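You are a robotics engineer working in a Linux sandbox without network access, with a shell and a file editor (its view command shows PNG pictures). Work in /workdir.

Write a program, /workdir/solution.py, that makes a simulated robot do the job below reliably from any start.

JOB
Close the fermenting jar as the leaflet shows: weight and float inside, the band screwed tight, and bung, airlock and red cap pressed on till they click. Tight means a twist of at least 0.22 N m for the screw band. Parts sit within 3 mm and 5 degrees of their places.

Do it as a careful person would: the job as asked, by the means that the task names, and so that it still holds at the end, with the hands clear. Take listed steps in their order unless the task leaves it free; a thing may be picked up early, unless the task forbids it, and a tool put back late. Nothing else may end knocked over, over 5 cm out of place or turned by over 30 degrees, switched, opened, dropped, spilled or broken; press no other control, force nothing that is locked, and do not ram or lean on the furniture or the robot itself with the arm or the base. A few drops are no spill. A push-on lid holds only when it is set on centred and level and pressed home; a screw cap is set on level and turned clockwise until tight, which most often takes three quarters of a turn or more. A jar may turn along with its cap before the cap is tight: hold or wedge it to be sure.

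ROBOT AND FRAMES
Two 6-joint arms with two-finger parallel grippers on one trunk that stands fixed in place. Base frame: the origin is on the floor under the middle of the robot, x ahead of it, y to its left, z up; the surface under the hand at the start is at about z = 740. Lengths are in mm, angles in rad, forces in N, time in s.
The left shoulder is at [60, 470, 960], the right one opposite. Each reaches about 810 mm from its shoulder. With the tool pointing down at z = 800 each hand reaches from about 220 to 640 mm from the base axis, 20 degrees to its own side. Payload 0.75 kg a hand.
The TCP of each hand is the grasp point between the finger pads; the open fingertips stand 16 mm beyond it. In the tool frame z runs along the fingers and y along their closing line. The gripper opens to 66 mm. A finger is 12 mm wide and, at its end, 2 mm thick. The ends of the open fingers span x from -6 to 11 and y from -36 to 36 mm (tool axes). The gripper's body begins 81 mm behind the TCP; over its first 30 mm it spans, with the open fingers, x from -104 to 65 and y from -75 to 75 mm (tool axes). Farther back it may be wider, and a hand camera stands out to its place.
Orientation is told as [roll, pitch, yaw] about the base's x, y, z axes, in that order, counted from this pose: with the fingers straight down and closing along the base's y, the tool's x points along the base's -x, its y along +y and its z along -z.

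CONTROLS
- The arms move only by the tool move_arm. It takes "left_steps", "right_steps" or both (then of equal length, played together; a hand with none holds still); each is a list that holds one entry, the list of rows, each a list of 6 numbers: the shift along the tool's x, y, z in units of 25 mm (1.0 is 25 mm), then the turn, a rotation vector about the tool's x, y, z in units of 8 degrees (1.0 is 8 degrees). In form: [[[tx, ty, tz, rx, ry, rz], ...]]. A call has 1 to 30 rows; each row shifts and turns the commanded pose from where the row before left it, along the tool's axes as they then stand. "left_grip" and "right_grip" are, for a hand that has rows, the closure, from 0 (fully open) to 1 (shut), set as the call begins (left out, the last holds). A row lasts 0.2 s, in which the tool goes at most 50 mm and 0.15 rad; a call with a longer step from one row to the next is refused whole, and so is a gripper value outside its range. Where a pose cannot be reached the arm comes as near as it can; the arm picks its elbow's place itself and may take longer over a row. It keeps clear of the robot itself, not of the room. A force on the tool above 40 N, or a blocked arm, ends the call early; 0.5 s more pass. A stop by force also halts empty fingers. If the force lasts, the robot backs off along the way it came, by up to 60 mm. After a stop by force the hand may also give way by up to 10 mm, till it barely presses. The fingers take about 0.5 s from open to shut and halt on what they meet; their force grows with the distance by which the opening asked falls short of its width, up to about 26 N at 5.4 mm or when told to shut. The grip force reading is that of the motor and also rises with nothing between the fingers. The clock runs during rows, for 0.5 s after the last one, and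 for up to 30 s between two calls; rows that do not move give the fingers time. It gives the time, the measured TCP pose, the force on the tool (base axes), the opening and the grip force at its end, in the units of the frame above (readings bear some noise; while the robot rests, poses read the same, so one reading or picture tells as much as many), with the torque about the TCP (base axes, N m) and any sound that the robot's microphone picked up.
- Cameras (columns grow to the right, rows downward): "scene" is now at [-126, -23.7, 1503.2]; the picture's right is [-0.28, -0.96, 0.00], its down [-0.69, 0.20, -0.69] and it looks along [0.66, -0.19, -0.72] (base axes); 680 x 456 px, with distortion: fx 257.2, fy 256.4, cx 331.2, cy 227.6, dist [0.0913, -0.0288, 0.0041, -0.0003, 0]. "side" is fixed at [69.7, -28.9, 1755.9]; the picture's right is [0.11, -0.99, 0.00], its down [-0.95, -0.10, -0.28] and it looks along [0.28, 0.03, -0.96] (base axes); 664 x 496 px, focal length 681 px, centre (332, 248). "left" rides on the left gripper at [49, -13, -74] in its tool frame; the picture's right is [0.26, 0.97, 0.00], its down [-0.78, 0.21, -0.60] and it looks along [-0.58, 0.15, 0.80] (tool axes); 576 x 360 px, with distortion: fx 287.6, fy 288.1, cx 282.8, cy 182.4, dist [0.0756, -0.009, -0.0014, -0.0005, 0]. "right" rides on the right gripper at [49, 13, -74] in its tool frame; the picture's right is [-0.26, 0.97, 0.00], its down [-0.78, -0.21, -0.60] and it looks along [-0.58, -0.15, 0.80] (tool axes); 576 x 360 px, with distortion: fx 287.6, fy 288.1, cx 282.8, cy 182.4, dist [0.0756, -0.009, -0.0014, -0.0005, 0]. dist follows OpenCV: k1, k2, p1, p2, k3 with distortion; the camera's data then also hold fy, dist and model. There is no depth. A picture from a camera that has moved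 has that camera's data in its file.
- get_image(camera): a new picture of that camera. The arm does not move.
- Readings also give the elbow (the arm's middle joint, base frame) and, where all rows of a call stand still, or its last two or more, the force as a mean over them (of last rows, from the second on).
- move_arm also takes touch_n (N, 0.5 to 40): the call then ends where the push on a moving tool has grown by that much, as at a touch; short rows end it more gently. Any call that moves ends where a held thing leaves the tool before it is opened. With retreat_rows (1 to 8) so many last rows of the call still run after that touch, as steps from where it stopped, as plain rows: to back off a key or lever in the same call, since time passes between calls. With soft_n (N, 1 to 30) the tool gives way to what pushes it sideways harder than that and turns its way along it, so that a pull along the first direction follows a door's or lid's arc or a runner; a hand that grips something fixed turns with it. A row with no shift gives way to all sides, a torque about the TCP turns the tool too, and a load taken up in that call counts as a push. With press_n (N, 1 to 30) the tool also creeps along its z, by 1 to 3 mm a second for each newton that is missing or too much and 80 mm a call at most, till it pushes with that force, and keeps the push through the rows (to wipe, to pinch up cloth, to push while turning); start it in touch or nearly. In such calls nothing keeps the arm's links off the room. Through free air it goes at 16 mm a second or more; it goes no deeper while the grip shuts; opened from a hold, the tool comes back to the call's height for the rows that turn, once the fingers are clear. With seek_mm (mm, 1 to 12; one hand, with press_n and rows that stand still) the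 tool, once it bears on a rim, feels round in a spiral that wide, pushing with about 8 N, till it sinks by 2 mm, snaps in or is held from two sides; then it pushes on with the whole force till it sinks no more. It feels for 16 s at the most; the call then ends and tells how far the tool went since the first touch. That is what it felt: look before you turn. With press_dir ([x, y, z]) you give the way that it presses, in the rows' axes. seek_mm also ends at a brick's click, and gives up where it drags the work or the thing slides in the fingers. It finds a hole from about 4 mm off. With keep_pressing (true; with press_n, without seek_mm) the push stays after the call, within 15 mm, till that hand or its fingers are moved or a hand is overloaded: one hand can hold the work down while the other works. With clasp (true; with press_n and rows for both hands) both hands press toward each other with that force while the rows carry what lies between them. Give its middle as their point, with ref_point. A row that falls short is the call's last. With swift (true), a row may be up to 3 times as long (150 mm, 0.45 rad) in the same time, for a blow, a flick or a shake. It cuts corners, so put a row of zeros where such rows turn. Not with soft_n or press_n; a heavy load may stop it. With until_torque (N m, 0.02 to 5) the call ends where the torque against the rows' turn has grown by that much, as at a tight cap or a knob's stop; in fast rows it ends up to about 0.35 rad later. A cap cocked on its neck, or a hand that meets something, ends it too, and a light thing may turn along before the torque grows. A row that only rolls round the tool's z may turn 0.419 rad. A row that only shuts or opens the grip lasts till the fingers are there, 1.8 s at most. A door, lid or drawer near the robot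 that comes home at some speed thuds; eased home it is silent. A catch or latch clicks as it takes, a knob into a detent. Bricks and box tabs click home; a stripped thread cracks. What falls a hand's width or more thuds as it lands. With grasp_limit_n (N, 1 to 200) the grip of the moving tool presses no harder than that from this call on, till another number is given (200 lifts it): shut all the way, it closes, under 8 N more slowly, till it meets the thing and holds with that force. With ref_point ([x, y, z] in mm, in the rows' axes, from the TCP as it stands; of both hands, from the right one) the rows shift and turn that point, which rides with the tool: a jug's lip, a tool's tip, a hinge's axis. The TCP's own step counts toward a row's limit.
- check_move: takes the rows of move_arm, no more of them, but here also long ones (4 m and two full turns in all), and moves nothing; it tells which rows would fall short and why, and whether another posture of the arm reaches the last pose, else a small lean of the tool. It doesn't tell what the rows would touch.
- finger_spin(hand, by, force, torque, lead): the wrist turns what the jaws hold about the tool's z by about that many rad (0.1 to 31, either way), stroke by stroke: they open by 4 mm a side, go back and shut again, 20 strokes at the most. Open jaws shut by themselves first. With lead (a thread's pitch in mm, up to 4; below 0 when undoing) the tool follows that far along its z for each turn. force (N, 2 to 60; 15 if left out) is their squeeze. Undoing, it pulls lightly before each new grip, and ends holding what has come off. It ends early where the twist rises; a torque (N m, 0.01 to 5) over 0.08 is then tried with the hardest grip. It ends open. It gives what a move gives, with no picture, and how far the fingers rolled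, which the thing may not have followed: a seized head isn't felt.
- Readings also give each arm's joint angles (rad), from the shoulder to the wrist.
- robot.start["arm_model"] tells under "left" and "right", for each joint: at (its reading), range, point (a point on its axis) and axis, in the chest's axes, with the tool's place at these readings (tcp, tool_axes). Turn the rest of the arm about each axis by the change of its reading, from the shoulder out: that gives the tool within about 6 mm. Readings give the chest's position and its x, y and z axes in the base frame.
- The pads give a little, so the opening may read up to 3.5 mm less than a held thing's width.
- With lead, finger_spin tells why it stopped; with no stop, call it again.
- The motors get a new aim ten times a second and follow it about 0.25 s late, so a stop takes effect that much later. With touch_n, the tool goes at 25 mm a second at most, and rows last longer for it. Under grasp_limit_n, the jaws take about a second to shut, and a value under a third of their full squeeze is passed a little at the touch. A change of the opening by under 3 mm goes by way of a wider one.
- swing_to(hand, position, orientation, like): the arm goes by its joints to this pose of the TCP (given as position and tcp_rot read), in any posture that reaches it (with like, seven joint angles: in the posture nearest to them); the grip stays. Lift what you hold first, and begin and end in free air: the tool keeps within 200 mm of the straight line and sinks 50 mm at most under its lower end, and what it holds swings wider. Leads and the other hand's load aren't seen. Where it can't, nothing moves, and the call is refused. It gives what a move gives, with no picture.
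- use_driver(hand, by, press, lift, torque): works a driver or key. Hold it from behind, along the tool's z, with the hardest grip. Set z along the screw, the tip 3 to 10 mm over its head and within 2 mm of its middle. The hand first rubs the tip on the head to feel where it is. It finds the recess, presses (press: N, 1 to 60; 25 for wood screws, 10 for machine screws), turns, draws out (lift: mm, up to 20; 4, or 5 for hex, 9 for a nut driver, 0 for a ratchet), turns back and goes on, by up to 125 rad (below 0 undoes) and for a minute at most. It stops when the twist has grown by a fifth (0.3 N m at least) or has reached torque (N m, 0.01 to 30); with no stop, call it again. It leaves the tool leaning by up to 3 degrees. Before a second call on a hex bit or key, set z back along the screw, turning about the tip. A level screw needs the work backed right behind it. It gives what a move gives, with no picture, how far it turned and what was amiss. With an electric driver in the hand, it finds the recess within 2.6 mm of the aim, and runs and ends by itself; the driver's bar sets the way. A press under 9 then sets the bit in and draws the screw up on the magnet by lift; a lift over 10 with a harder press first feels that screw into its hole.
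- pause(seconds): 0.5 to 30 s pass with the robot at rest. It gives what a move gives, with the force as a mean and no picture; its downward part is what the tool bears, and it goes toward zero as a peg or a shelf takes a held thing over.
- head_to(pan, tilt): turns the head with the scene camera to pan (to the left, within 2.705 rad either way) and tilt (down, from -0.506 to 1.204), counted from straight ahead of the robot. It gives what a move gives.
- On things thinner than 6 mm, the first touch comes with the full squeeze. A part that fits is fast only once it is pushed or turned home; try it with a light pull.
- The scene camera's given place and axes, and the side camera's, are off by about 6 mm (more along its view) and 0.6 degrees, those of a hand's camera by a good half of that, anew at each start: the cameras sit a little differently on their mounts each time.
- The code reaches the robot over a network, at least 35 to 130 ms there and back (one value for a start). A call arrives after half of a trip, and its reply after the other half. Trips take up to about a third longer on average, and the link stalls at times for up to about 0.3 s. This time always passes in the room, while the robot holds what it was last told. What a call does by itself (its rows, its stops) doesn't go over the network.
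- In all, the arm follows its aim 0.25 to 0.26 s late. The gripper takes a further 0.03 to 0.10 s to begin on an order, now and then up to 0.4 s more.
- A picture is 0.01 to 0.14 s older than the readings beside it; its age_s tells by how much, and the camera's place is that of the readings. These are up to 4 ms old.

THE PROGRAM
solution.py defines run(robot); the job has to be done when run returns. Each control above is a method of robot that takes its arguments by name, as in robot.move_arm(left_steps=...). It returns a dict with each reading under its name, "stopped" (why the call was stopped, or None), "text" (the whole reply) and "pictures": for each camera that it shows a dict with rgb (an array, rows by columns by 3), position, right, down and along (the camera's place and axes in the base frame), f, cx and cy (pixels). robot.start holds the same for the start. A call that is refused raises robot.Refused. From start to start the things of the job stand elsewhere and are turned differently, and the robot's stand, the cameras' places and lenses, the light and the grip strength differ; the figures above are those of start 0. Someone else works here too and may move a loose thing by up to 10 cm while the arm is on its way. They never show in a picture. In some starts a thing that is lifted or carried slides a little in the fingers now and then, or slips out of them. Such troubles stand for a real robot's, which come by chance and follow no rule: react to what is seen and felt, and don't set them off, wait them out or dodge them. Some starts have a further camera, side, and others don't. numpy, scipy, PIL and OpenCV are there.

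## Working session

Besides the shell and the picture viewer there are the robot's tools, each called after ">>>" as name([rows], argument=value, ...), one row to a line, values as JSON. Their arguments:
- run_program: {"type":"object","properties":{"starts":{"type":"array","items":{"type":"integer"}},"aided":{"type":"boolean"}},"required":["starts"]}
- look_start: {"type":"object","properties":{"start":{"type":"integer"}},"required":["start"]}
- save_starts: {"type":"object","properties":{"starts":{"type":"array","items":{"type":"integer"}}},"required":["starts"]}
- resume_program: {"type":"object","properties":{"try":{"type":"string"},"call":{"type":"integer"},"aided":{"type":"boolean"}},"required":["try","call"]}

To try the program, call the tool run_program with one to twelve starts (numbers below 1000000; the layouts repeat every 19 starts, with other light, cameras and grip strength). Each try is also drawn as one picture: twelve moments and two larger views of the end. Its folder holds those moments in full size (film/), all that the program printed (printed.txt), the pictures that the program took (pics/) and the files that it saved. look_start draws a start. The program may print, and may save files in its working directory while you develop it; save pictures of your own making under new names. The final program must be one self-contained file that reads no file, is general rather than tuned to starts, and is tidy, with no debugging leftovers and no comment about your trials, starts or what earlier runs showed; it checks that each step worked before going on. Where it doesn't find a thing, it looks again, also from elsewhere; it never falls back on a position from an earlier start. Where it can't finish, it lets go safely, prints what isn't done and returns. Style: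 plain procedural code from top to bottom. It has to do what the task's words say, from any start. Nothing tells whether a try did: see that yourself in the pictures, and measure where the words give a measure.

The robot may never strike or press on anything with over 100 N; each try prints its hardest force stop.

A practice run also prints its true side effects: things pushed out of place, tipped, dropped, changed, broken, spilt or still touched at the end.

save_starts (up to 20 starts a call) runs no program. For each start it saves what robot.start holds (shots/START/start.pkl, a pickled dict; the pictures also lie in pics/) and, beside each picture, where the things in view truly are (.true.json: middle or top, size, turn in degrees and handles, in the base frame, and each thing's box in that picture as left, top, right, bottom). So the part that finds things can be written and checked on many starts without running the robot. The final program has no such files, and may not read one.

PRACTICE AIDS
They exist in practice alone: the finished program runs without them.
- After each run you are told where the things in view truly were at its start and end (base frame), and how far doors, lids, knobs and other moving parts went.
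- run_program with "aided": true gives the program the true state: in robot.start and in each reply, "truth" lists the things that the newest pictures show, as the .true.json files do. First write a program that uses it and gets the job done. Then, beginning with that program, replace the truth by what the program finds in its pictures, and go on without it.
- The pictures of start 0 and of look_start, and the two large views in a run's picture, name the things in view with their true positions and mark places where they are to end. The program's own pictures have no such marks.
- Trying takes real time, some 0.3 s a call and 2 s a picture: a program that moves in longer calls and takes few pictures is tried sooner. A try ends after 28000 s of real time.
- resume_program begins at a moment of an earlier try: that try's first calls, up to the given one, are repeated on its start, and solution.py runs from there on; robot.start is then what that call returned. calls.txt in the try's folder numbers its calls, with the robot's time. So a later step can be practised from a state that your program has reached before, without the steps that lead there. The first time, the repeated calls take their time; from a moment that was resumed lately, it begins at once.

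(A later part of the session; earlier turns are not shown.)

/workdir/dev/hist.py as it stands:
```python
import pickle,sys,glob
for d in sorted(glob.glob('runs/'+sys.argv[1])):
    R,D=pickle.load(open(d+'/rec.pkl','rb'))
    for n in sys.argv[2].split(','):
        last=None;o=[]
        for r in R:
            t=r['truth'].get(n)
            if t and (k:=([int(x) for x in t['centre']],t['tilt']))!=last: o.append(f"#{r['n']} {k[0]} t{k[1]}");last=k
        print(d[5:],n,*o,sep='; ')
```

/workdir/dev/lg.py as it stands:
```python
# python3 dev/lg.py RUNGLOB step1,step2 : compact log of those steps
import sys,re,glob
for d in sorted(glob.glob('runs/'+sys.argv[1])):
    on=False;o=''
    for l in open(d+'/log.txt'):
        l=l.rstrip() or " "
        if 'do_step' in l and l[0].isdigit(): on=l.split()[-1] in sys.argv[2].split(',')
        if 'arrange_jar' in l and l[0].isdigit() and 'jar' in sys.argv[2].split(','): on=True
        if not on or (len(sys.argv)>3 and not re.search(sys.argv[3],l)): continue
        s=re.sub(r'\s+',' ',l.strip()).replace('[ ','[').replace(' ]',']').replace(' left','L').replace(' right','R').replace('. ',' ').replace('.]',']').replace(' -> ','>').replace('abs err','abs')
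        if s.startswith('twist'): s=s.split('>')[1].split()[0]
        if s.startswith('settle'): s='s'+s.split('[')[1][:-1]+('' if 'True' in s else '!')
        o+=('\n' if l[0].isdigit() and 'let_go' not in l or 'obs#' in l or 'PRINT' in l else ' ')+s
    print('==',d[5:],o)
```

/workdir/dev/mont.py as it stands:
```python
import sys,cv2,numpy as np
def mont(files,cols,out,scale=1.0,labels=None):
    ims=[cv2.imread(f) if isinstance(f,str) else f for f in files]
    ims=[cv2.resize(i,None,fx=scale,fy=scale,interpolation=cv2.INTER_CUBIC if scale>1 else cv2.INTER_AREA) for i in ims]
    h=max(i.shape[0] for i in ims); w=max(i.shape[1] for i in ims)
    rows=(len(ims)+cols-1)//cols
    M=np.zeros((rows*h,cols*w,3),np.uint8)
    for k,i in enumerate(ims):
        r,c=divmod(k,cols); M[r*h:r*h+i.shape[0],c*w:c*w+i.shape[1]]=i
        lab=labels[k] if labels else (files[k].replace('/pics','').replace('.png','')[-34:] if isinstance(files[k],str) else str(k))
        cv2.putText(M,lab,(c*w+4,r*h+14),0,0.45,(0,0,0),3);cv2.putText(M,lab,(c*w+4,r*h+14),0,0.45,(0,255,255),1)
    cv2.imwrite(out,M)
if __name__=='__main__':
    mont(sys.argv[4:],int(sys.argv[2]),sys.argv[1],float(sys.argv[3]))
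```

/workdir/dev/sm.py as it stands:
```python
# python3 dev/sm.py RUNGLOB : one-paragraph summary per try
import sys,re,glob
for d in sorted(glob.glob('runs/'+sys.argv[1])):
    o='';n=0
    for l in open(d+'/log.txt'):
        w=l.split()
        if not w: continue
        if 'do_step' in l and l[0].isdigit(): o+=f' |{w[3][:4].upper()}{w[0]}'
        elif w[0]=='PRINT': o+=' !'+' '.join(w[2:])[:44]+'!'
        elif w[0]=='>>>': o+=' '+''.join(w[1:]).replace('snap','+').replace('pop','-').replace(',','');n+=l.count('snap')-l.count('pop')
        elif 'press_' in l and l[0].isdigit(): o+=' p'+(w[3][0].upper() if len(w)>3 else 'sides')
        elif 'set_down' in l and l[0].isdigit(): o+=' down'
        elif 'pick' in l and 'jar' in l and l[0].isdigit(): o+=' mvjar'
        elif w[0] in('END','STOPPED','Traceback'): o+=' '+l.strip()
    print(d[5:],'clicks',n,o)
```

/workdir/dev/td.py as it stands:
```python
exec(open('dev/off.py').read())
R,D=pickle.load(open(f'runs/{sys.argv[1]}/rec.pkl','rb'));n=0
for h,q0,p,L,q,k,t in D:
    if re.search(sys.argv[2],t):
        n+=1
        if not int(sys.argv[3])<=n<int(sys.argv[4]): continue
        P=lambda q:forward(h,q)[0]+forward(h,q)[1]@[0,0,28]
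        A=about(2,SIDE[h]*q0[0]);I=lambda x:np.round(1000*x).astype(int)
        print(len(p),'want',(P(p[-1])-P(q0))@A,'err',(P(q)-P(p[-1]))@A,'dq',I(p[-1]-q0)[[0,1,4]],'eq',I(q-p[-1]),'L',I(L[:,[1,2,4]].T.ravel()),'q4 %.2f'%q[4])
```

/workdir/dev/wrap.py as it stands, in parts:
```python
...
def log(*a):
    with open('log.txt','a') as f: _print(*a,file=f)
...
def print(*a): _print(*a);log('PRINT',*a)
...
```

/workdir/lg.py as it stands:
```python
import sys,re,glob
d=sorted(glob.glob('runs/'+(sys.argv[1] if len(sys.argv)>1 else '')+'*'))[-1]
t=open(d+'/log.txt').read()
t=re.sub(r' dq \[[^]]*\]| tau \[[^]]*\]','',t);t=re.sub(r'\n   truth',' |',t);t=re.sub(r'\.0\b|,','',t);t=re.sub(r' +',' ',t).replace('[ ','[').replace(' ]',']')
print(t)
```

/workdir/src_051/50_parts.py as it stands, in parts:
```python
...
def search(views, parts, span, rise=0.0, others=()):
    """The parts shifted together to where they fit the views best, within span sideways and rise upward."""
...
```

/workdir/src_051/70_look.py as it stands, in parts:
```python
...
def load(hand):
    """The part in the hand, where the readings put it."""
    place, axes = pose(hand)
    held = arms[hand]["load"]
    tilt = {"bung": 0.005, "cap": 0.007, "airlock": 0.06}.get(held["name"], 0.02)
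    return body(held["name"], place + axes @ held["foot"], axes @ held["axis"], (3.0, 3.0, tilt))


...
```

>>> run_program(starts=[511,512,513,514,515,516,517,518,519,520,521,522], aided=true)

```text
start 511: the program ran to its end; ended at 790 s after 445 calls; force stops 0; side effects: none; picture: runs/052_start511/film.png
truly, at the start (base frame, mm): fermenting jar middle [408.0, 171.0, 807.0], turned -108.0 degrees; pickling weight middle [360.0, -33.0, 771.0], turned -101.0 degrees; airlock lid middle [438.0, -48.0, 767.0], turned -101.0 degrees; airlock float middle [344.0, -91.0, 779.0], turned -101.0 degrees; screw band middle [418.0, -131.0, 767.0], turned -101.0 degrees; rubber bung middle [439.0, 58.0, 752.0], turned -165.0 degrees; airlock middle [385.0, 45.0, 778.0], turned -65.0 degrees; airlock cap middle [328.0, -203.0, 764.0], turned -101.0 degrees; airlock parts board middle [383.0, -124.0, 749.0], turned -101.0 degrees; fermenting jar leaflet middle [657.0, 163.0, 873.0], turned -92.0 degrees
truly, at the end (base frame, mm): fermenting jar middle [336.0, 113.0, 807.0], turned -130.0 degrees; pickling weight middle [337.0, 112.0, 852.0], turned -100.0 degrees; airlock lid middle [336.0, 113.0, 878.0], turned -95.0 degrees; airlock float middle [343.0, -89.0, 779.0], turned -100.0 degrees; screw band middle [336.0, 113.0, 871.0], turned 175.0 degrees; rubber bung middle [336.0, 113.0, 887.0], turned -155.0 degrees; airlock middle [312.0, -110.0, 774.0], turned 95.0 degrees; airlock cap middle [326.0, -206.0, 764.0], turned -98.0 degrees; airlock parts board middle [383.0, -124.0, 749.0], turned -101.0 degrees; shipping label middle [495.0, 770.0, 815.0], turned -90.0 degrees
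Trouble: the airlock is not where it should be
Trouble: the airlock is not where it should be
Trouble: the airlock is not where it should be
Trouble: the airlock is not where it should be
Trouble: the right arm was stopped on its way
Not done: airlock, float, cap

start 512: the program ran to its end; ended at 648 s after 452 calls; force stops 0; side effects: none; picture: runs/052_start512/film.png
truly, at the start (base frame, mm): fermenting jar middle [534.0, 166.0, 807.0], turned -126.0 degrees; pickling weight middle [386.0, -43.0, 771.0], turned -110.0 degrees; airlock lid middle [461.0, -70.0, 767.0], turned -110.0 degrees; airlock float middle [361.0, -98.0, 779.0], turned -110.0 degrees; screw band middle [428.0, -149.0, 767.0], turned -110.0 degrees; rubber bung middle [390.0, 125.0, 752.0], turned 153.0 degrees; airlock middle [570.0, -42.0, 778.0], turned 43.0 degrees; airlock cap middle [327.0, -206.0, 764.0], turned -110.0 degrees; airlock parts board middle [395.0, -137.0, 749.0], turned -110.0 degrees
truly, at the end (base frame, mm): fermenting jar middle [406.0, 61.0, 807.0], turned -154.0 degrees; pickling weight middle [407.0, 61.0, 852.0], turned -115.0 degrees; airlock lid middle [406.0, 60.0, 878.0], turned -109.0 degrees; airlock float middle [406.0, 60.0, 937.0], turned -104.0 degrees; screw band middle [406.0, 61.0, 871.0], turned 160.0 degrees; rubber bung middle [406.0, 60.0, 887.0], turned 153.0 degrees; airlock middle [406.0, 60.0, 925.0], turned 61.0 degrees; airlock cap middle [406.0, 60.0, 962.0], turned -98.0 degrees; airlock parts board middle [395.0, -137.0, 749.0], turned -110.0 degrees; shipping label middle [545.0, 720.0, 815.0], turned -90.0 degrees

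start 513: the program ran to its end; ended at 643 s after 451 calls; force stops 0; side effects: none; picture: runs/052_start513/film.png
truly, at the start (base frame, mm): fermenting jar middle [335.0, 107.0, 807.0], turned -3.0 degrees; pickling weight middle [290.0, -25.0, 771.0], turned -90.0 degrees; airlock lid middle [370.0, -25.0, 767.0], turned -90.0 degrees; airlock float middle [285.0, -85.0, 779.0], turned -90.0 degrees; screw band middle [365.0, -110.0, 767.0], turned -90.0 degrees; rubber bung middle [288.0, -264.0, 752.0], turned 42.0 degrees; airlock middle [438.0, 141.0, 778.0], turned -114.0 degrees; airlock cap middle [290.0, -198.0, 764.0], turned -90.0 degrees; airlock parts board middle [330.0, -110.0, 749.0], turned -90.0 degrees; fermenting jar leaflet middle [638.0, 130.0, 873.0], turned -93.0 degrees
truly, at the end (base frame, mm): fermenting jar middle [311.0, 83.0, 807.0], turned -15.0 degrees; pickling weight middle [311.0, 82.0, 852.0], turned -95.0 degrees; airlock lid middle [311.0, 83.0, 878.0], turned -88.0 degrees; airlock float middle [312.0, 81.0, 937.0], turned -84.0 degrees; screw band middle [311.0, 83.0, 871.0], turned 157.0 degrees; rubber bung middle [311.0, 83.0, 887.0], turned 64.0 degrees; airlock middle [311.0, 83.0, 925.0], turned -126.0 degrees; airlock cap middle [311.0, 83.0, 962.0], turned -74.0 degrees; shipping label middle [445.0, 770.0, 815.0], turned -90.0 degrees; airlock parts board middle [330.0, -110.0, 749.0], turned -90.0 degrees

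start 514: the program ran to its end; ended at 657 s after 433 calls; force stops 0; side effects: none; picture: runs/052_start514/film.png
truly, at the start (base frame, mm): fermenting jar middle [531.0, 176.0, 807.0], turned -137.0 degrees; pickling weight middle [313.0, -14.0, 771.0], turned -84.0 degrees; airlock lid middle [392.0, -6.0, 767.0], turned -84.0 degrees; airlock float middle [313.0, -74.0, 779.0], turned -84.0 degrees; screw band middle [396.0, -91.0, 767.0], turned -84.0 degrees; rubber bung middle [448.0, 117.0, 752.0], turned -72.0 degrees; airlock middle [546.0, 42.0, 778.0], turned -83.0 degrees; airlock cap middle [330.0, -186.0, 764.0], turned -84.0 degrees; airlock parts board middle [361.0, -95.0, 749.0], turned -84.0 degrees
truly, at the end (base frame, mm): fermenting jar middle [321.0, 166.0, 807.0], turned -165.0 degrees; pickling weight middle [321.0, 166.0, 852.0], turned -83.0 degrees; airlock lid middle [322.0, 166.0, 878.0], turned -86.0 degrees; airlock float middle [321.0, 166.0, 937.0], turned -67.0 degrees; screw band middle [321.0, 166.0, 871.0], turned 178.0 degrees; rubber bung middle [322.0, 166.0, 887.0], turned -60.0 degrees; airlock middle [322.0, 166.0, 925.0], turned -89.0 degrees; airlock cap middle [322.0, 166.0, 962.0], turned -70.0 degrees
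Trouble: the cap is not where it should be

start 515: the program ran to its end; ended at 657 s after 452 calls; force stops 0; side effects: none; picture: runs/052_start515/film.png
truly, at the start (base frame, mm): fermenting jar middle [481.0, 71.0, 807.0], turned -60.0 degrees; pickling weight middle [331.0, -68.0, 771.0], turned -84.0 degrees; airlock lid middle [411.0, -60.0, 767.0], turned -84.0 degrees; airlock float middle [332.0, -128.0, 779.0], turned -84.0 degrees; screw band middle [414.0, -145.0, 767.0], turned -84.0 degrees; rubber bung middle [380.0, -377.0, 752.0], turned -175.0 degrees; airlock middle [365.0, 135.0, 778.0], turned -109.0 degrees; airlock cap middle [349.0, -240.0, 764.0], turned -84.0 degrees; airlock parts board middle [379.0, -148.0, 749.0], turned -84.0 degrees; fermenting jar leaflet middle [703.0, 247.0, 873.0], turned -103.0 degrees
truly, at the end (base frame, mm): fermenting jar middle [428.0, 74.0, 807.0], turned -71.0 degrees; pickling weight middle [429.0, 74.0, 852.0], turned -76.0 degrees; airlock lid middle [428.0, 74.0, 878.0], turned -86.0 degrees; airlock float middle [428.0, 75.0, 937.0], turned -65.0 degrees; screw band middle [428.0, 74.0, 871.0], turned -175.0 degrees; rubber bung middle [428.0, 74.0, 887.0], turned -137.0 degrees; airlock middle [428.0, 74.0, 925.0], turned -108.0 degrees; airlock cap middle [428.0, 74.0, 962.0], turned -66.0 degrees; airlock parts board middle [379.0, -148.0, 749.0], turned -84.0 degrees; shipping label middle [545.0, 720.0, 815.0], turned -90.0 degrees

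start 516: the program ran to its end; ended at 638 s after 439 calls; force stops 0; side effects: none; picture: runs/052_start516/film.png
truly, at the start (base frame, mm): fermenting jar middle [375.0, 161.0, 807.0], turned -109.0 degrees; pickling weight middle [335.0, -96.0, 771.0], turned -86.0 degrees; airlock lid middle [415.0, -90.0, 767.0], turned -86.0 degrees; airlock float middle [335.0, -156.0, 779.0], turned -86.0 degrees; screw band middle [416.0, -175.0, 767.0], turned -86.0 degrees; rubber bung middle [542.0, 114.0, 752.0], turned -8.0 degrees; airlock middle [574.0, -27.0, 778.0], turned -31.0 degrees; airlock cap middle [348.0, -268.0, 764.0], turned -86.0 degrees; airlock parts board middle [381.0, -177.0, 749.0], turned -86.0 degrees; fermenting jar leaflet middle [732.0, 142.0, 873.0], turned -97.0 degrees
truly, at the end (base frame, mm): fermenting jar middle [351.0, 96.0, 807.0], turned -129.0 degrees; pickling weight middle [350.0, 96.0, 852.0], turned -89.0 degrees; airlock lid middle [351.0, 96.0, 878.0], turned -82.0 degrees; airlock float middle [350.0, 96.0, 937.0], turned -71.0 degrees; screw band middle [351.0, 96.0, 871.0], turned 175.0 degrees; rubber bung middle [351.0, 96.0, 887.0], turned -26.0 degrees; airlock middle [351.0, 96.0, 925.0], turned -12.0 degrees; airlock cap middle [351.0, 96.0, 962.0], turned -62.0 degrees; airlock parts board middle [381.0, -177.0, 749.0], turned -86.0 degrees; shipping label middle [545.0, 720.0, 815.0], turned -90.0 degrees

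start 517: the program ran to its end; ended at 651 s after 432 calls; force stops 0; side effects: none; picture: runs/052_start517/film.png
truly, at the start (base frame, mm): fermenting jar middle [337.0, 65.0, 807.0], turned 28.0 degrees; pickling weight middle [311.0, -223.0, 771.0], turned -82.0 degrees; airlock lid middle [390.0, -212.0, 767.0], turned -82.0 degrees; airlock float middle [314.0, -284.0, 779.0], turned -82.0 degrees; screw band middle [397.0, -297.0, 767.0], turned -82.0 degrees; rubber bung middle [482.0, -122.0, 752.0], turned -21.0 degrees; airlock middle [403.0, -34.0, 778.0], turned -53.0 degrees; airlock cap middle [335.0, -395.0, 764.0], turned -82.0 degrees; airlock parts board middle [362.0, -302.0, 749.0], turned -82.0 degrees; fermenting jar leaflet middle [704.0, 11.0, 873.0], turned -91.0 degrees
truly, at the end (base frame, mm): fermenting jar middle [341.0, 66.0, 807.0], turned 19.0 degrees; pickling weight middle [342.0, 67.0, 852.0], turned -76.0 degrees; airlock lid middle [341.0, 65.0, 878.0], turned -67.0 degrees; airlock float middle [340.0, 65.0, 937.0], turned -56.0 degrees; screw band middle [341.0, 66.0, 871.0], turned -153.0 degrees; rubber bung middle [341.0, 65.0, 887.0], turned -5.0 degrees; airlock middle [341.0, 65.0, 925.0], turned -41.0 degrees; airlock cap middle [341.0, 65.0, 962.0], turned -36.0 degrees; airlock parts board middle [362.0, -302.0, 749.0], turned -82.0 degrees; shipping label middle [495.0, 620.0, 815.0], turned -90.0 degrees; label feeder middle [521.0, 620.0, 777.0], turned -90.0 degrees
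Trouble: the weight does not sit in its place

start 518: the program ran to its end; ended at 657 s after 449 calls; force stops 0; side effects: none; picture: runs/052_start518/film.png
truly, at the start (base frame, mm): fermenting jar middle [434.0, 243.0, 807.0], turned 171.0 degrees; pickling weight middle [345.0, -95.0, 771.0], turned -89.0 degrees; airlock lid middle [425.0, -93.0, 767.0], turned -89.0 degrees; airlock float middle [341.0, -155.0, 779.0], turned -89.0 degrees; screw band middle [422.0, -178.0, 767.0], turned -89.0 degrees; rubber bung middle [291.0, -12.0, 752.0], turned -144.0 degrees; airlock middle [436.0, 142.0, 778.0], turned 38.0 degrees; airlock cap middle [349.0, -268.0, 764.0], turned -89.0 degrees; airlock parts board middle [387.0, -179.0, 749.0], turned -89.0 degrees; fermenting jar leaflet middle [667.0, 112.0, 873.0], turned -107.0 degrees
truly, at the end (base frame, mm): fermenting jar middle [339.0, 67.0, 807.0], turned 128.0 degrees; pickling weight middle [339.0, 68.0, 852.0], turned -96.0 degrees; airlock lid middle [338.0, 67.0, 878.0], turned -90.0 degrees; airlock float middle [338.0, 68.0, 937.0], turned -74.0 degrees; screw band middle [339.0, 67.0, 871.0], turned -176.0 degrees; rubber bung middle [338.0, 67.0, 887.0], turned -141.0 degrees; airlock middle [338.0, 67.0, 925.0], turned 23.0 degrees; airlock cap middle [338.0, 67.0, 962.0], turned -63.0 degrees; airlock parts board middle [387.0, -179.0, 749.0], turned -89.0 degrees; shipping label middle [495.0, 720.0, 815.0], turned -90.0 degrees; label feeder middle [521.0, 720.0, 777.0], turned -90.0 degrees

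start 519: the program ran to its end; ended at 646 s after 453 calls; force stops 0; side effects: none; picture: runs/052_start519/film.png
truly, at the start (base frame, mm): fermenting jar middle [432.0, 89.0, 807.0], turned 116.0 degrees; pickling weight middle [334.0, -116.0, 771.0], turned -101.0 degrees; airlock lid middle [413.0, -131.0, 767.0], turned -101.0 degrees; airlock float middle [318.0, -174.0, 779.0], turned -101.0 degrees; screw band middle [391.0, -214.0, 767.0], turned -101.0 degrees; rubber bung middle [359.0, -397.0, 752.0], turned -70.0 degrees; airlock middle [473.0, -23.0, 778.0], turned -92.0 degrees; airlock cap middle [301.0, -285.0, 764.0], turned -101.0 degrees; airlock parts board middle [357.0, -207.0, 749.0], turned -101.0 degrees; fermenting jar leaflet middle [630.0, 89.0, 873.0], turned -82.0 degrees
truly, at the end (base frame, mm): fermenting jar middle [387.0, 68.0, 807.0], turned 101.0 degrees; pickling weight middle [387.0, 67.0, 852.0], turned -96.0 degrees; airlock lid middle [387.0, 68.0, 878.0], turned -97.0 degrees; airlock float middle [388.0, 67.0, 937.0], turned -84.0 degrees; screw band middle [387.0, 68.0, 871.0], turned 174.0 degrees; rubber bung middle [387.0, 68.0, 887.0], turned -24.0 degrees; airlock middle [387.0, 68.0, 925.0], turned -77.0 degrees; airlock cap middle [387.0, 68.0, 962.0], turned -80.0 degrees; shipping label middle [495.0, 670.0, 815.0], turned -90.0 degrees; airlock parts board middle [357.0, -207.0, 749.0], turned -101.0 degrees; label feeder middle [521.0, 670.0, 777.0], turned -90.0 degrees

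start 520: the program ran to its end; ended at 651 s after 435 calls; force stops 0; side effects: none; picture: runs/052_start520/film.png
truly, at the start (base frame, mm): fermenting jar middle [467.0, 195.0, 807.0], turned 45.0 degrees; pickling weight middle [331.0, 37.0, 771.0], turned -81.0 degrees; airlock lid middle [410.0, 49.0, 767.0], turned -81.0 degrees; airlock float middle [335.0, -23.0, 779.0], turned -81.0 degrees; screw band middle [418.0, -36.0, 767.0], turned -81.0 degrees; rubber bung middle [533.0, 23.0, 752.0], turned -142.0 degrees; airlock middle [559.0, -243.0, 778.0], turned 170.0 degrees; airlock cap middle [357.0, -134.0, 764.0], turned -81.0 degrees; airlock parts board middle [383.0, -41.0, 749.0], turned -81.0 degrees; fermenting jar leaflet middle [680.0, 204.0, 873.0], turned -85.0 degrees
truly, at the end (base frame, mm): fermenting jar middle [333.0, 187.0, 807.0], turned 21.0 degrees; pickling weight middle [334.0, 186.0, 852.0], turned -82.0 degrees; airlock lid middle [333.0, 187.0, 878.0], turned -90.0 degrees; airlock float middle [333.0, 186.0, 937.0], turned -66.0 degrees; screw band middle [333.0, 187.0, 871.0], turned 178.0 degrees; rubber bung middle [333.0, 187.0, 887.0], turned -146.0 degrees; airlock middle [333.0, 187.0, 925.0], turned -146.0 degrees; airlock cap middle [332.0, 187.0, 962.0], turned -64.0 degrees

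start 521: the program ran to its end; ended at 632 s after 417 calls; force stops 0; side effects: none; picture: runs/052_start521/film.png
truly, at the start (base frame, mm): fermenting jar middle [403.0, 103.0, 807.0], turned 56.0 degrees; pickling weight middle [325.0, -20.0, 771.0], turned -91.0 degrees; airlock lid middle [404.0, -22.0, 767.0], turned -91.0 degrees; airlock float middle [318.0, -79.0, 779.0], turned -91.0 degrees; screw band middle [397.0, -106.0, 767.0], turned -91.0 degrees; rubber bung middle [508.0, -113.0, 752.0], turned -28.0 degrees; airlock middle [485.0, -299.0, 778.0], turned 49.0 degrees; airlock cap middle [320.0, -193.0, 764.0], turned -91.0 degrees; airlock parts board middle [362.0, -106.0, 749.0], turned -91.0 degrees; fermenting jar leaflet middle [711.0, 171.0, 873.0], turned -106.0 degrees
truly, at the end (base frame, mm): fermenting jar middle [404.0, 104.0, 807.0], turned 48.0 degrees; pickling weight middle [405.0, 104.0, 852.0], turned -82.0 degrees; airlock lid middle [405.0, 104.0, 878.0], turned -93.0 degrees; airlock float middle [404.0, 105.0, 937.0], turned -74.0 degrees; screw band middle [404.0, 104.0, 871.0], turned 177.0 degrees; rubber bung middle [405.0, 104.0, 887.0], turned -7.0 degrees; airlock middle [405.0, 104.0, 925.0], turned 86.0 degrees; airlock cap middle [405.0, 104.0, 962.0], turned -79.0 degrees; shipping label middle [545.0, 720.0, 815.0], turned -90.0 degrees; airlock parts board middle [362.0, -106.0, 749.0], turned -91.0 degrees

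start 522: the program ran to its end; ended at 652 s after 464 calls; force stops 0; side effects: none; picture: runs/052_start522/film.png
truly, at the start (base frame, mm): fermenting jar middle [357.0, 11.0, 807.0], turned -113.0 degrees; pickling weight middle [390.0, -125.0, 771.0], turned -90.0 degrees; airlock lid middle [470.0, -125.0, 767.0], turned -90.0 degrees; airlock float middle [385.0, -185.0, 779.0], turned -90.0 degrees; screw band middle [465.0, -210.0, 767.0], turned -90.0 degrees; rubber bung middle [390.0, -235.0, 758.0], turned -90.0 degrees; airlock middle [293.0, -260.0, 778.0], turned 119.0 degrees; airlock cap middle [390.0, -298.0, 764.0], turned -90.0 degrees; airlock parts board middle [430.0, -210.0, 749.0], turned -90.0 degrees; fermenting jar leaflet middle [752.0, 81.0, 873.0], turned -104.0 degrees
truly, at the end (base frame, mm): fermenting jar middle [370.0, 36.0, 807.0], turned -124.0 degrees; pickling weight middle [371.0, 36.0, 852.0], turned -91.0 degrees; airlock lid middle [370.0, 36.0, 878.0], turned -85.0 degrees; airlock float middle [370.0, 35.0, 937.0], turned -72.0 degrees; screw band middle [370.0, 36.0, 871.0], turned -172.0 degrees; rubber bung middle [370.0, 36.0, 887.0], turned -65.0 degrees; airlock middle [370.0, 36.0, 925.0], turned 136.0 degrees; airlock cap middle [369.0, 36.0, 962.0], turned -59.0 degrees; airlock parts board middle [430.0, -210.0, 749.0], turned -90.0 degrees; shipping label middle [545.0, 670.0, 815.0], turned -90.0 degrees; label feeder middle [571.0, 670.0, 777.0], turned -90.0 degrees
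```

```bash
cd /workdir && python3 dev/sm.py '052*' | cut -c1-260; python3 dev/lg.py '052_start511' bung,airlock | cut -c1-250 | grep -v '^obs' | head -70
```

```text
052_start511 clicks 1  |CALI0 |JAR'52 mvjar |WEIG94 |LID148 |BAND184 |SCRE236 |BUNG346 down pB + |AIRL475 !the airlock is not where it should be! |AIRL503 !the airlock is not where it should be! |AIRL544 !the airlock is not where it should be! |AIRL716 !the ai
052_start512 clicks 3  |CALI0 |JAR'52 mvjar |WEIG93 |LID149 |BAND185 |SCRE236 |BUNG358 pB + |AIRL421 pA + |FLOA510 |CAP560 pC + END 648 real 836
052_start513 clicks 3  |CALI0 |JAR'51 mvjar |WEIG90 |LID151 |BAND196 |SCRE244 |BUNG359 pB + |AIRL440 pA + |FLOA527 |CAP573 pC + END 643 real 823
052_start514 clicks 3  |CALI0 |JAR'52 mvjar |WEIG97 |LID145 |BAND188 |SCRE248 |BUNG359 pB + |AIRL429 pA + |FLOA500 |CAP547 !the cap is not where it should be! |CAP579 pC + END 656 real 841
052_start515 clicks 3  |CALI0 |JAR'52 mvjar |WEIG98 |LID151 |BAND196 |SCRE241 |BUNG362 pB + |AIRL444 pA + |FLOA536 |CAP589 pC + END 657 real 833
052_start516 clicks 3  |CALI0 |JAR'52 mvjar |WEIG92 |LID142 |BAND183 |SCRE241 |BUNG358 pB + |AIRL420 pA + |FLOA509 |CAP563 pC + END 638 real 859
052_start517 clicks 3  |CALI0 |JAR'52 |WEIG52 !the weight does not sit in its place! |WEIG132 |LID140 |BAND187 |SCRE241 |BUNG360 pB + |AIRL434 pA + |FLOA517 |CAP572 pC + END 651 real 830
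052_start518 clicks 3  |CALI0 |JAR'52 mvjar |WEIG94 |LID150 |BAND190 |SCRE235 |BUNG348 pB + |AIRL424 pA + |FLOA523 |CAP582 pC + END 657 real 835
052_start519 clicks 3  |CALI0 |JAR'50 mvjar |WEIG90 |LID154 |BAND199 |SCRE245 |BUNG354 pB + |AIRL434 pA + |FLOA520 |CAP572 pC + END 646 real 875
052_start520 clicks 3  |CALI0 |JAR'53 mvjar |WEIG94 |LID145 |BAND187 |SCRE240 |BUNG360 pB + |AIRL438 pA + |FLOA529 |CAP579 pC + END 651 real 854
052_start521 clicks 3  |CALI0 |JAR'53 |WEIG53 |LID122 |BAND166 |SCRE226 |BUNG346 pB + |AIRL413 pA + |FLOA496 |CAP553 pC + END 632 real 801
052_start522 clicks 3  |CALI0 |JAR'51 mvjar |WEIG94 |LID152 |BAND199 |SCRE257 |BUNG381 pB + |AIRL445 pA + |FLOA538 |CAP585 pC + END 652 real 877
== 052_start511 
346 #232 do_step bung
346 #232 inspectR airlock 0.90 -0.00 saw [386.7 52.5 737.7] ax [-0.0, 0.0, 1.0] m 0.82 c 0.00 mid [386.6 52.5 775.7] TRUE [385.0, 45.0, 778.0] t0
358 #238 pickR airlock 0.90 -0.00 s1 again airlock [3.1 5.3 -0.1] m 0.64 err [-1.2 12.9 -2.4] s3 lowerR>-1.25 [5] [-0.9 0.7 -0.7] gripR 0 20>31.60 [1]
377 #252 set_downR lowerR>-1.87 [6] [-2.4 -3.8 -3] 398 #264 let_goR gripR 50>49.70 [1]
404 #267 inspectR bung 0.60 0.00 saw [438.5 63.1 738.4] ax [-0.0, -0.0, 1.0] m 0.63 c 0.00 mid [438.5 63.1 750.4] TRUE [439.0, 58.0, 752.0] t0
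414 #273 pickR bung 0.60 0.00 s1 again bung [-0.1 -0 -0.2] m 0.59 err [-0.5 5.1 -1.8] s1 lowerR>-1.63 [2] [1 1.2 -2.2] gripR 0 200>22.90 [1]
424 #281 insertR bung
424 #281 bring_overR bung
446 #297 is_seatedR bung
448 #300 press_top bung
475 #318 do_step airlock
475 #318 inspectL airlock 0.70 0.01
PRINT Trouble: the airlock is not where it should be
484 #322 take_stock
491 #324 survey () find airlock [352.5 -93.6 757.6] ax [-0.97, -0.23, 0.01] m 0.39 c 0.33 mid [315.5 -102.2 758.1] TRUE [311.0, -112.0, 774.0] t92
503 #329 arrange_jar best_place>(() None None) [0]
503 #329 do_step airlock
503 #329 inspectR airlock 0.60 -2.30 saw [342.3 -86.3 755.8] ax [-0.95, -0.32, -0.0] m 0.38 c 0.00 mid [306.3 -98.3 755.8] TRUE [311.0, -112.0, 774.0] t92
514 #333 pickR airlock 0.60 -2.30 s2
PRINT Trouble: the airlock is not where it should be
520 #338 take_stock
532 #342 survey () find airlock [434.4 269.7 756.3] ax [-0.95, -0.32, 0.0] m 0.31 c 0.68 mid [398.3 257.6 756.4] TRUE [312.0, -111.0, 774.0] t90
544 #347 arrange_jar best_place>(() None None) [0]
544 #347 do_step airlock
544 #347 inspectL airlock 0.20 2.24
PRINT Trouble: the airlock is not where it should be
553 #350 take_stock
564 #353 survey () find airlock None TRUE [312.0, -111.0, 774.0] t90 find airlock None TRUE [312.0, -111.0, 774.0] t90 find airlock None TRUE [312.0, -111.0, 774.0] t90 find airlock None TRUE [312.0, -111.0, 774.0] t90 find airlock None TRUE [312.0, 
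716 #412 arrange_jar best_place>(() None None) [0]
716 #412 do_step airlock
716 #412 inspectR airlock 0.20 -2.30
PRINT Trouble: the airlock is not where it should be
730 #415 take_stock
740 #418 survey () find airlock [353.5 -102.4 773] ax [-0.99, -0.11, -0.01] m 0.77 c 0.16 mid [315.7 -106.5 772.8] TRUE [312.0, -111.0, 774.0] t90
752 #423 arrange_jar best_place>(() None None) [0]
752 #423 do_step airlock
752 #423 inspectR airlock 0.70 -2.16 saw [355.7 -102.2 773.3] ax [-0.99, -0.1, -0.01] m 0.82 c 0.00 mid [317.9 -106 773] TRUE [312.0, -111.0, 774.0] t90
764 #428 pickR airlock 0.70 -2.16 s1 again airlock [0.5 6.6 0.5] m 0.77 err [38.8 13.3 22.7] s1
PRINT Trouble: theR arm was stopped on its way
PRINT Not done: airlock, float, cap END 790 real 928
```

```bash
cd /workdir && python3 dev/hist.py 052_start511 airlock | cut -c1-200 | head; cat dev/oi.py; cat dev/rd.py | head -30; grep -h "again" runs/048_*/log.txt runs/05*_*/log.txt | python3 -c "
import sys,re,numpy as np,collections
D=collections.defaultdict(list)
for l in sys.stdin:
    m=re.search(r'again (\w+) \[(.*?)\] m (\S+)',l);D[m[1]].append([*map(float,m[2].split()),float(m[3])])
np.set_printoptions(precision=1,suppress=True,linewidth=200)
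for k,v in D.items():
    v=np.array(v);print(k,len(v),v.mean(0),v.std(0),[x.tolist() for x in v if np.hypot(*x[:2])>2.5])
"; python3 dev/td.py 052_start511 'pick right airlock' 0 40 | cut -c1-200 | tail -5
```

```text
052_start511; airlock; #4 [385, 45, 778] t0; #273 [311, -112, 774] t92; #338 [311, -110, 775] t94; #344 [312, -111, 774] t90
# overlays of inspect looks: run:n,...
exec(open('dev/off.py').read())
I=[];N=[]
for a in sys.argv[1].split(','):
    d,n=a.split(':');r=[r for r in load_run(d) if r['n']>=int(n)][0];restore(r);v=vw(r);name=r['tag'].split()[2]
    old=things[name];p=recognise([v],[body(name,old['foot'],old['axis'])]);print(name,old['foot'],p['foot'],p['match'],r['truth'][name]['centre'],r['last'][r['cam']+'_joint angles'],r['pic'].get('age_s'))
    im=overlay(v,drawn(v,p)[0],2);im=overlay(v,drawn(v,old)[0],2,col=(255,0,255),im=im);I.append(flip(im));N.append(a)
mont(I,min(len(I),2),'v/a.png',1 if len(I)==1 else .75,N)
import pickle,glob,cv2,re,sys,numpy as np
sys.path.insert(0,'/workdir')
from mont import mont
np.set_printoptions(precision=1,suppress=True,linewidth=200)
def load(d):
    d=d if d.startswith('runs') else glob.glob('runs/'+d)[0]
    R,D=pickle.load(open(d+'/rec.pkl','rb'))
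    F=sorted((f for f in glob.glob(d+'/pics/*.png')),key=lambda f:int(f.split('/')[-1].split('_')[0]))[-len(R):]
    for r,f in zip(R,F):
        assert r['cam'] in f;r['file']=f;r['pic']['rgb']=cv2.imread(f)[...,::-1].copy()
    return R
def bgr(r): return (r['pic']['rgb'][::-1,::-1,::-1] if r['cam'] in('left','right') else r['pic']['rgb'][...,::-1]).copy()
if __name__=='__main__':
    R=[r for d in sys.argv[1].split(',') for r in (lambda R:eval('R['+sys.argv[5]+']') if len(sys.argv)>5 else R)([r for r in load(d) if re.search(sys.argv[2],r['tag']+' '+r['cam'])])]
    mont([bgr(r) for r in R],int(sys.argv[3]),'v/a.png',float(sys.argv[4]),[f"{r['n']} {r['tag']} {r['cam']}" for r in R]);print(len(R))
weight 38 [-0.4 -0.1  0.5  0.7] [0.3 0.3 0.4 0.1] []
lid 35 [ 0.1  0.  -0.2  0.7] [0.2 0.3 0.3 0. ] []
band 35 [-0.1  0.   0.   0.8] [0.2 0.2 0.3 0. ] []
airlock 40 [-0.9  0.8  0.4  0.8] [1.1 2.4 0.5 0.1] [[2.3, 13.3, -0.4, 0.65], [-2.3, 1.1, 0.6, 0.75], [1.1, 2.9, -1.0, 0.55], [-2.6, -0.2, 0.5, 0.82], [3.1, 5.3, -0.1, 0.64], [0.5, 6.6, 0.5, 0.77], [-2.6, 0.3, 0.3, 0.81]]
bung 35 [ 0.1  0.  -0.3  0.6] [0.5 0.3 0.4 0. ] []
float 37 [-0.4  0.1  0.   0.7] [0.8 1.4 0.5 0.1] [[-1.3, 8.2, 0.1, 0.8]]
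cap 34 [-0.3  0.6 -0.2  0.6] [0.3 1.9 0.3 0. ] [[-0.9, 5.5, -0.5, 0.6], [0.4, 6.9, -1.0, 0.59], [0.3, 7.2, -0.4, 0.59]]
1 want [-0.4 -0.  -9. ] err [ 0.4 -0.3 -0.2] dq [  0  27 -23] eq [-1  2 -1 -2 -2  1] L [ 0  0 -3  2  3  1] q4 -0.10
1 want [-0.4 -0.  -9. ] err [-0.3 -0.4 -0.2] dq [  0  28 -24] eq [-1  0  0 -9  2  3] L [ 0  0 -3  2  3  1] q4 -0.12
1 want [ 0.4  0.4 -9. ] err [ 0.6 -1.5  8.1] dq [  2  30 -33] eq [ -3 -25   0   5  21  -8] L [ 0  0 -3  2  3  1] q4 -0.13
1 want [-0.6  1.5 -9. ] err [ 0.4 -2.   8.5] dq [  3  28 -25] eq [ -5 -27   0 -12  26  12] L [ 0  0 -3  2  3  1] q4 -0.13
1 want [-0.4  2.  -9. ] err [-2.2 -2.2  6.9] dq [  5  28 -27] eq [ -6 -28   0  -5  41  17] L [ 0  0 -3  2  3  1] q4 -0.12
```

```bash
cd /workdir && python3 dev/td.py 052_start511 '(pick|inspect) right airlock' 0 12 | cut -c1-200; python3 - <<'E'
exec(open('dev/off.py').read())
for d in sorted(glob.glob('runs/048_*')+glob.glob('runs/05[02]_*')):
    L=[l for l in open(d+'/log.txt') if 'again' in l]
    big=[l for l in L if np.hypot(*map(float,re.search(r'\[(.*?)\]',l)[1].split()[:2]))>4]
    if not big: continue
    R,D=pickle.load(open(d+'/rec.pkl','rb'))
    for l in big:
        n=l.split()[1];print(d[5:],l.strip()[:90])
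        for r in R:
            if re.match('(pick|inspect) \w+ '+n,r['tag']): print('    ',r['n'],r['tag'],r['truth'][n]['centre'],r['truth'][n]['tilt'],r['last'][r['cam']+'_joint angles'])
E
```

```text
2 want [-181.1  195.2  120.2] err [ 1.1  1.6 -1.4] dq [-762 -281  831] eq [ -2  14  -8   1   4 -10] L [-1  1  1  5  2 -1] q4 1.35
2 want [ 91.3 -78.1   1.5] err [ 0.6 -0.6  1.1] dq [-136  161 -527] eq [-1  0 -3 -3  3  5] L [-1  1 -6  6  3  3] q4 0.11
2 want [ -0.4  -0.  -72.5] err [-1.6  0.2 -1.3] dq [   1  152 -201] eq [  0  -1   3 -17   4  12] L [ 0  1 -4  7  2  2] q4 -0.08
2 want [ 55.4   9.5 -16.2] err [0.  0.2 0.8] dq [ 15 168  79] eq [  0  -2  -1  54   3 -50] L [ 0  1 -5  5  1  2] q4 -0.00
1 want [-0.1 -0.5 -5.1] err [0.4 0.2 0. ] dq [-1 11 -9] eq [  1   1  -2  63   1 -63] L [ 0  2 -4  5  0  0] q4 -0.01
1 want [2.9 5.2 0.1] err [-1.4  1.1 -2.5] dq [  8   7 -27] eq [  2   2   3  33   0 -35] L [ 0  2 -4  6  0  0] q4 -0.04
1 want [ 1.4 -1.1  2.5] err [ 0.5 -0.7  2.5] dq [-2 -2 -8] eq [  0  -4   0  60   1 -64] L [ 0  1 -5  5 -1  0] q4 -0.04
1 want [-0.6  0.7 -2.5] err [-0.7  0.7 -0.7] dq [0 4 0] eq [  2   0   0  72   6 -77] L [ 2  2 -5  5 -1  0] q4 -0.04
1 want [ 0.8 -0.8 -9. ] err [-0.1 -0.3 -0.4] dq [ -2  22 -28] eq [  0   1   1  23  -1 -26] L [ 2  2 -5  5 -3 -2] q4 -0.07
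1 want [ 0.2  0.2 -9. ] err [ 0.3 -0.  -0.8] dq [  0  21 -25] eq [  0   3  -2   7  -2 -14] L [ 2  2 -5  5 -3 -2] q4 -0.09
1 want [-0.3 -0.2 -9. ] err [-0.6  0.3 -1.5] dq [  0  20 -22] eq [  0   2   1 -19  -1  21] L [ 2  2 -5  5 -3 -2] q4 -0.12
048_start207 again airlock [ 2.3 13.3 -0.4] m 0.65 err [-1.7 13.7 -2.8]
     229 inspect right airlock [385.0, 45.0, 778.0] 0 [0.967, 0.466, 0.0, 1.918, -0.005, -0.096, 0.021]
     232 pick right airlock [385.0, 45.0, 778.0] 0 [0.981, 0.66, 0.0, 1.635, 0.023, -0.01, -0.003]
     305 inspect right airlock [331.0, -148.0, 774.0] 90 [0.775, 0.093, 0.0, 2.246, 0.021, 0.25, 0.0]
     315 inspect right airlock [331.0, -148.0, 774.0] 90 [0.829, 0.201, 0.0, 2.325, 0.014, 0.052, -2.396]
     318 pick right airlock [331.0, -148.0, 774.0] 90 [0.86, 0.271, 0.0, 2.281, 0.058, 0.042, -2.442]
048_start242 again float [-1.3  8.2  0.1] m 0.80 err [ 5.1 -1.   0.6]
     349 inspect right float [330.0, -173.0, 779.0] 0 [0.819, 0.049, 0.0, 2.562, -0.007, -0.143, 0.091]
     352 pick right float [330.0, -173.0, 779.0] 0 [0.803, 0.223, 0.0, 2.409, 0.009, -0.155, 0.079]
048_start242 again cap [-0.9  5.5 -0.5] m 0.60 err [ 7.  -0.2 -2. ]
     395 inspect right cap [334.0, -286.0, 764.0] 0 [0.572, 0.016, 0.0, 2.749, -0.021, -0.192, 0.101]
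     398 pick right cap [334.0, -286.0, 764.0] 0 [0.564, 0.197, 0.0, 2.588, -0.026, -0.195, 0.11]
048_start243 again cap [ 0.4  6.9 -1. ] m 0.59 err [ 0.7  2.9 -2.2]
     421 inspect right cap [295.0, -230.0, 764.0] 0 [0.778, 0.059, 0.0, 2.789, 0.014, -0.387, 0.098]
     424 pick right cap [295.0, -230.0, 764.0] 0 [0.757, 0.232, 0.0, 2.644, 0.005, -0.414, 0.101]
048_start245 again cap [ 0.3  7.2 -0.4] m 0.59 err [ 2.1  5.7 -1.4]
     436 inspect right cap [328.0, -203.0, 764.0] 0 [0.761, 0.147, 0.0, 2.63, 0.007, -0.291, 0.016]
     439 pick right cap [328.0, -203.0, 764.0] 0 [0.747, 0.302, 0.0, 2.473, 0.01, -0.284, 0.016]
052_start511 again airlock [ 3.1  5.3 -0.1] m 0.64 err [-1.2 12.9 -2.4]
     238 inspect right airlock [385.0, 45.0, 778.0] 0 [0.977, 0.475, 0.0, 1.897, -0.01, -0.082, 0.037]
     242 pick right airlock [385.0, 45.0, 778.0] 0 [0.993, 0.653, 0.0, 1.644, 0.075, -0.01, -0.044]
     322 inspect left airlock [311.0, -112.0, 774.0] 92 [1.089, 0.717, 0.0, 1.255, 0.035, 0.464, -0.068]
     333 inspect right airlock [311.0, -112.0, 774.0] 92 [0.918, 0.271, 0.0, 2.25, 0.019, 0.059, -2.295]
     338 pick right airlock [311.0, -110.0, 775.0] 94 [0.976, 0.344, 0.0, 2.217, -0.002, 0.023, -2.276]
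     350 inspect left airlock [312.0, -111.0, 774.0] 90 [0.536, 0.314, 0.0, 2.047, 0.024, 0.572, -2.285]
     415 inspect right airlock [312.0, -111.0, 774.0] 90 [0.878, 0.361, 0.0, 1.92, 0.009, 0.7, -2.279]
     428 inspect right airlock [312.0, -111.0, 774.0] 90 [0.908, 0.236, 0.0, 2.342, 0.014, -0.096, -2.15]
     432 pick right airlock [312.0, -111.0, 774.0] 90 [0.951, 0.295, 0.0, 2.271, 0.038, -0.066, -2.168]
052_start511 again airlock [0.5 6.6 0.5] m 0.77 err [38.8 13.3 22.7]
     238 inspect right airlock [385.0, 45.0, 778.0] 0 [0.977, 0.475, 0.0, 1.897, -0.01, -0.082, 0.037]
     242 pick right airlock [385.0, 45.0, 778.0] 0 [0.993, 0.653, 0.0, 1.644, 0.075, -0.01, -0.044]
     322 inspect left airlock [311.0, -112.0, 774.0] 92 [1.089, 0.717, 0.0, 1.255, 0.035, 0.464, -0.068]
     333 inspect right airlock [311.0, -112.0, 774.0] 92 [0.918, 0.271, 0.0, 2.25, 0.019, 0.059, -2.295]
     338 pick right airlock [311.0, -110.0, 775.0] 94 [0.976, 0.344, 0.0, 2.217, -0.002, 0.023, -2.276]
     350 inspect left airlock [312.0, -111.0, 774.0] 90 [0.536, 0.314, 0.0, 2.047, 0.024, 0.572, -2.285]
     415 inspect right airlock [312.0, -111.0, 774.0] 90 [0.878, 0.361, 0.0, 1.92, 0.009, 0.7, -2.279]
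     428 inspect right airlock [312.0, -111.0, 774.0] 90 [0.908, 0.236, 0.0, 2.342, 0.014, -0.096, -2.15]
     432 pick right airlock [312.0, -111.0, 774.0] 90 [0.951, 0.295, 0.0, 2.271, 0.038, -0.066, -2.168]<stdin>:10: SyntaxWarning: invalid escape sequence '\w'
```

```bash
cd /workdir && python3 dev/oi.py 052_start511:238,052_start511:240 | cut -c1-200
```

```text
airlock [386.7  50.7 739. ] [386.7  52.5 737.7] 0.8243243243243243 [385.0, 45.0, 778.0] [0.977, 0.475, 0.0, 1.897, -0.01, -0.082, 0.037] 0.097
airlock [386.7  52.5 737.7] [383.8  57.9 737.6] 0.6430977852113785 [385.0, 45.0, 778.0] [0.993, 0.653, 0.0, 1.644, 0.075, -0.01, -0.044] 0.116
```

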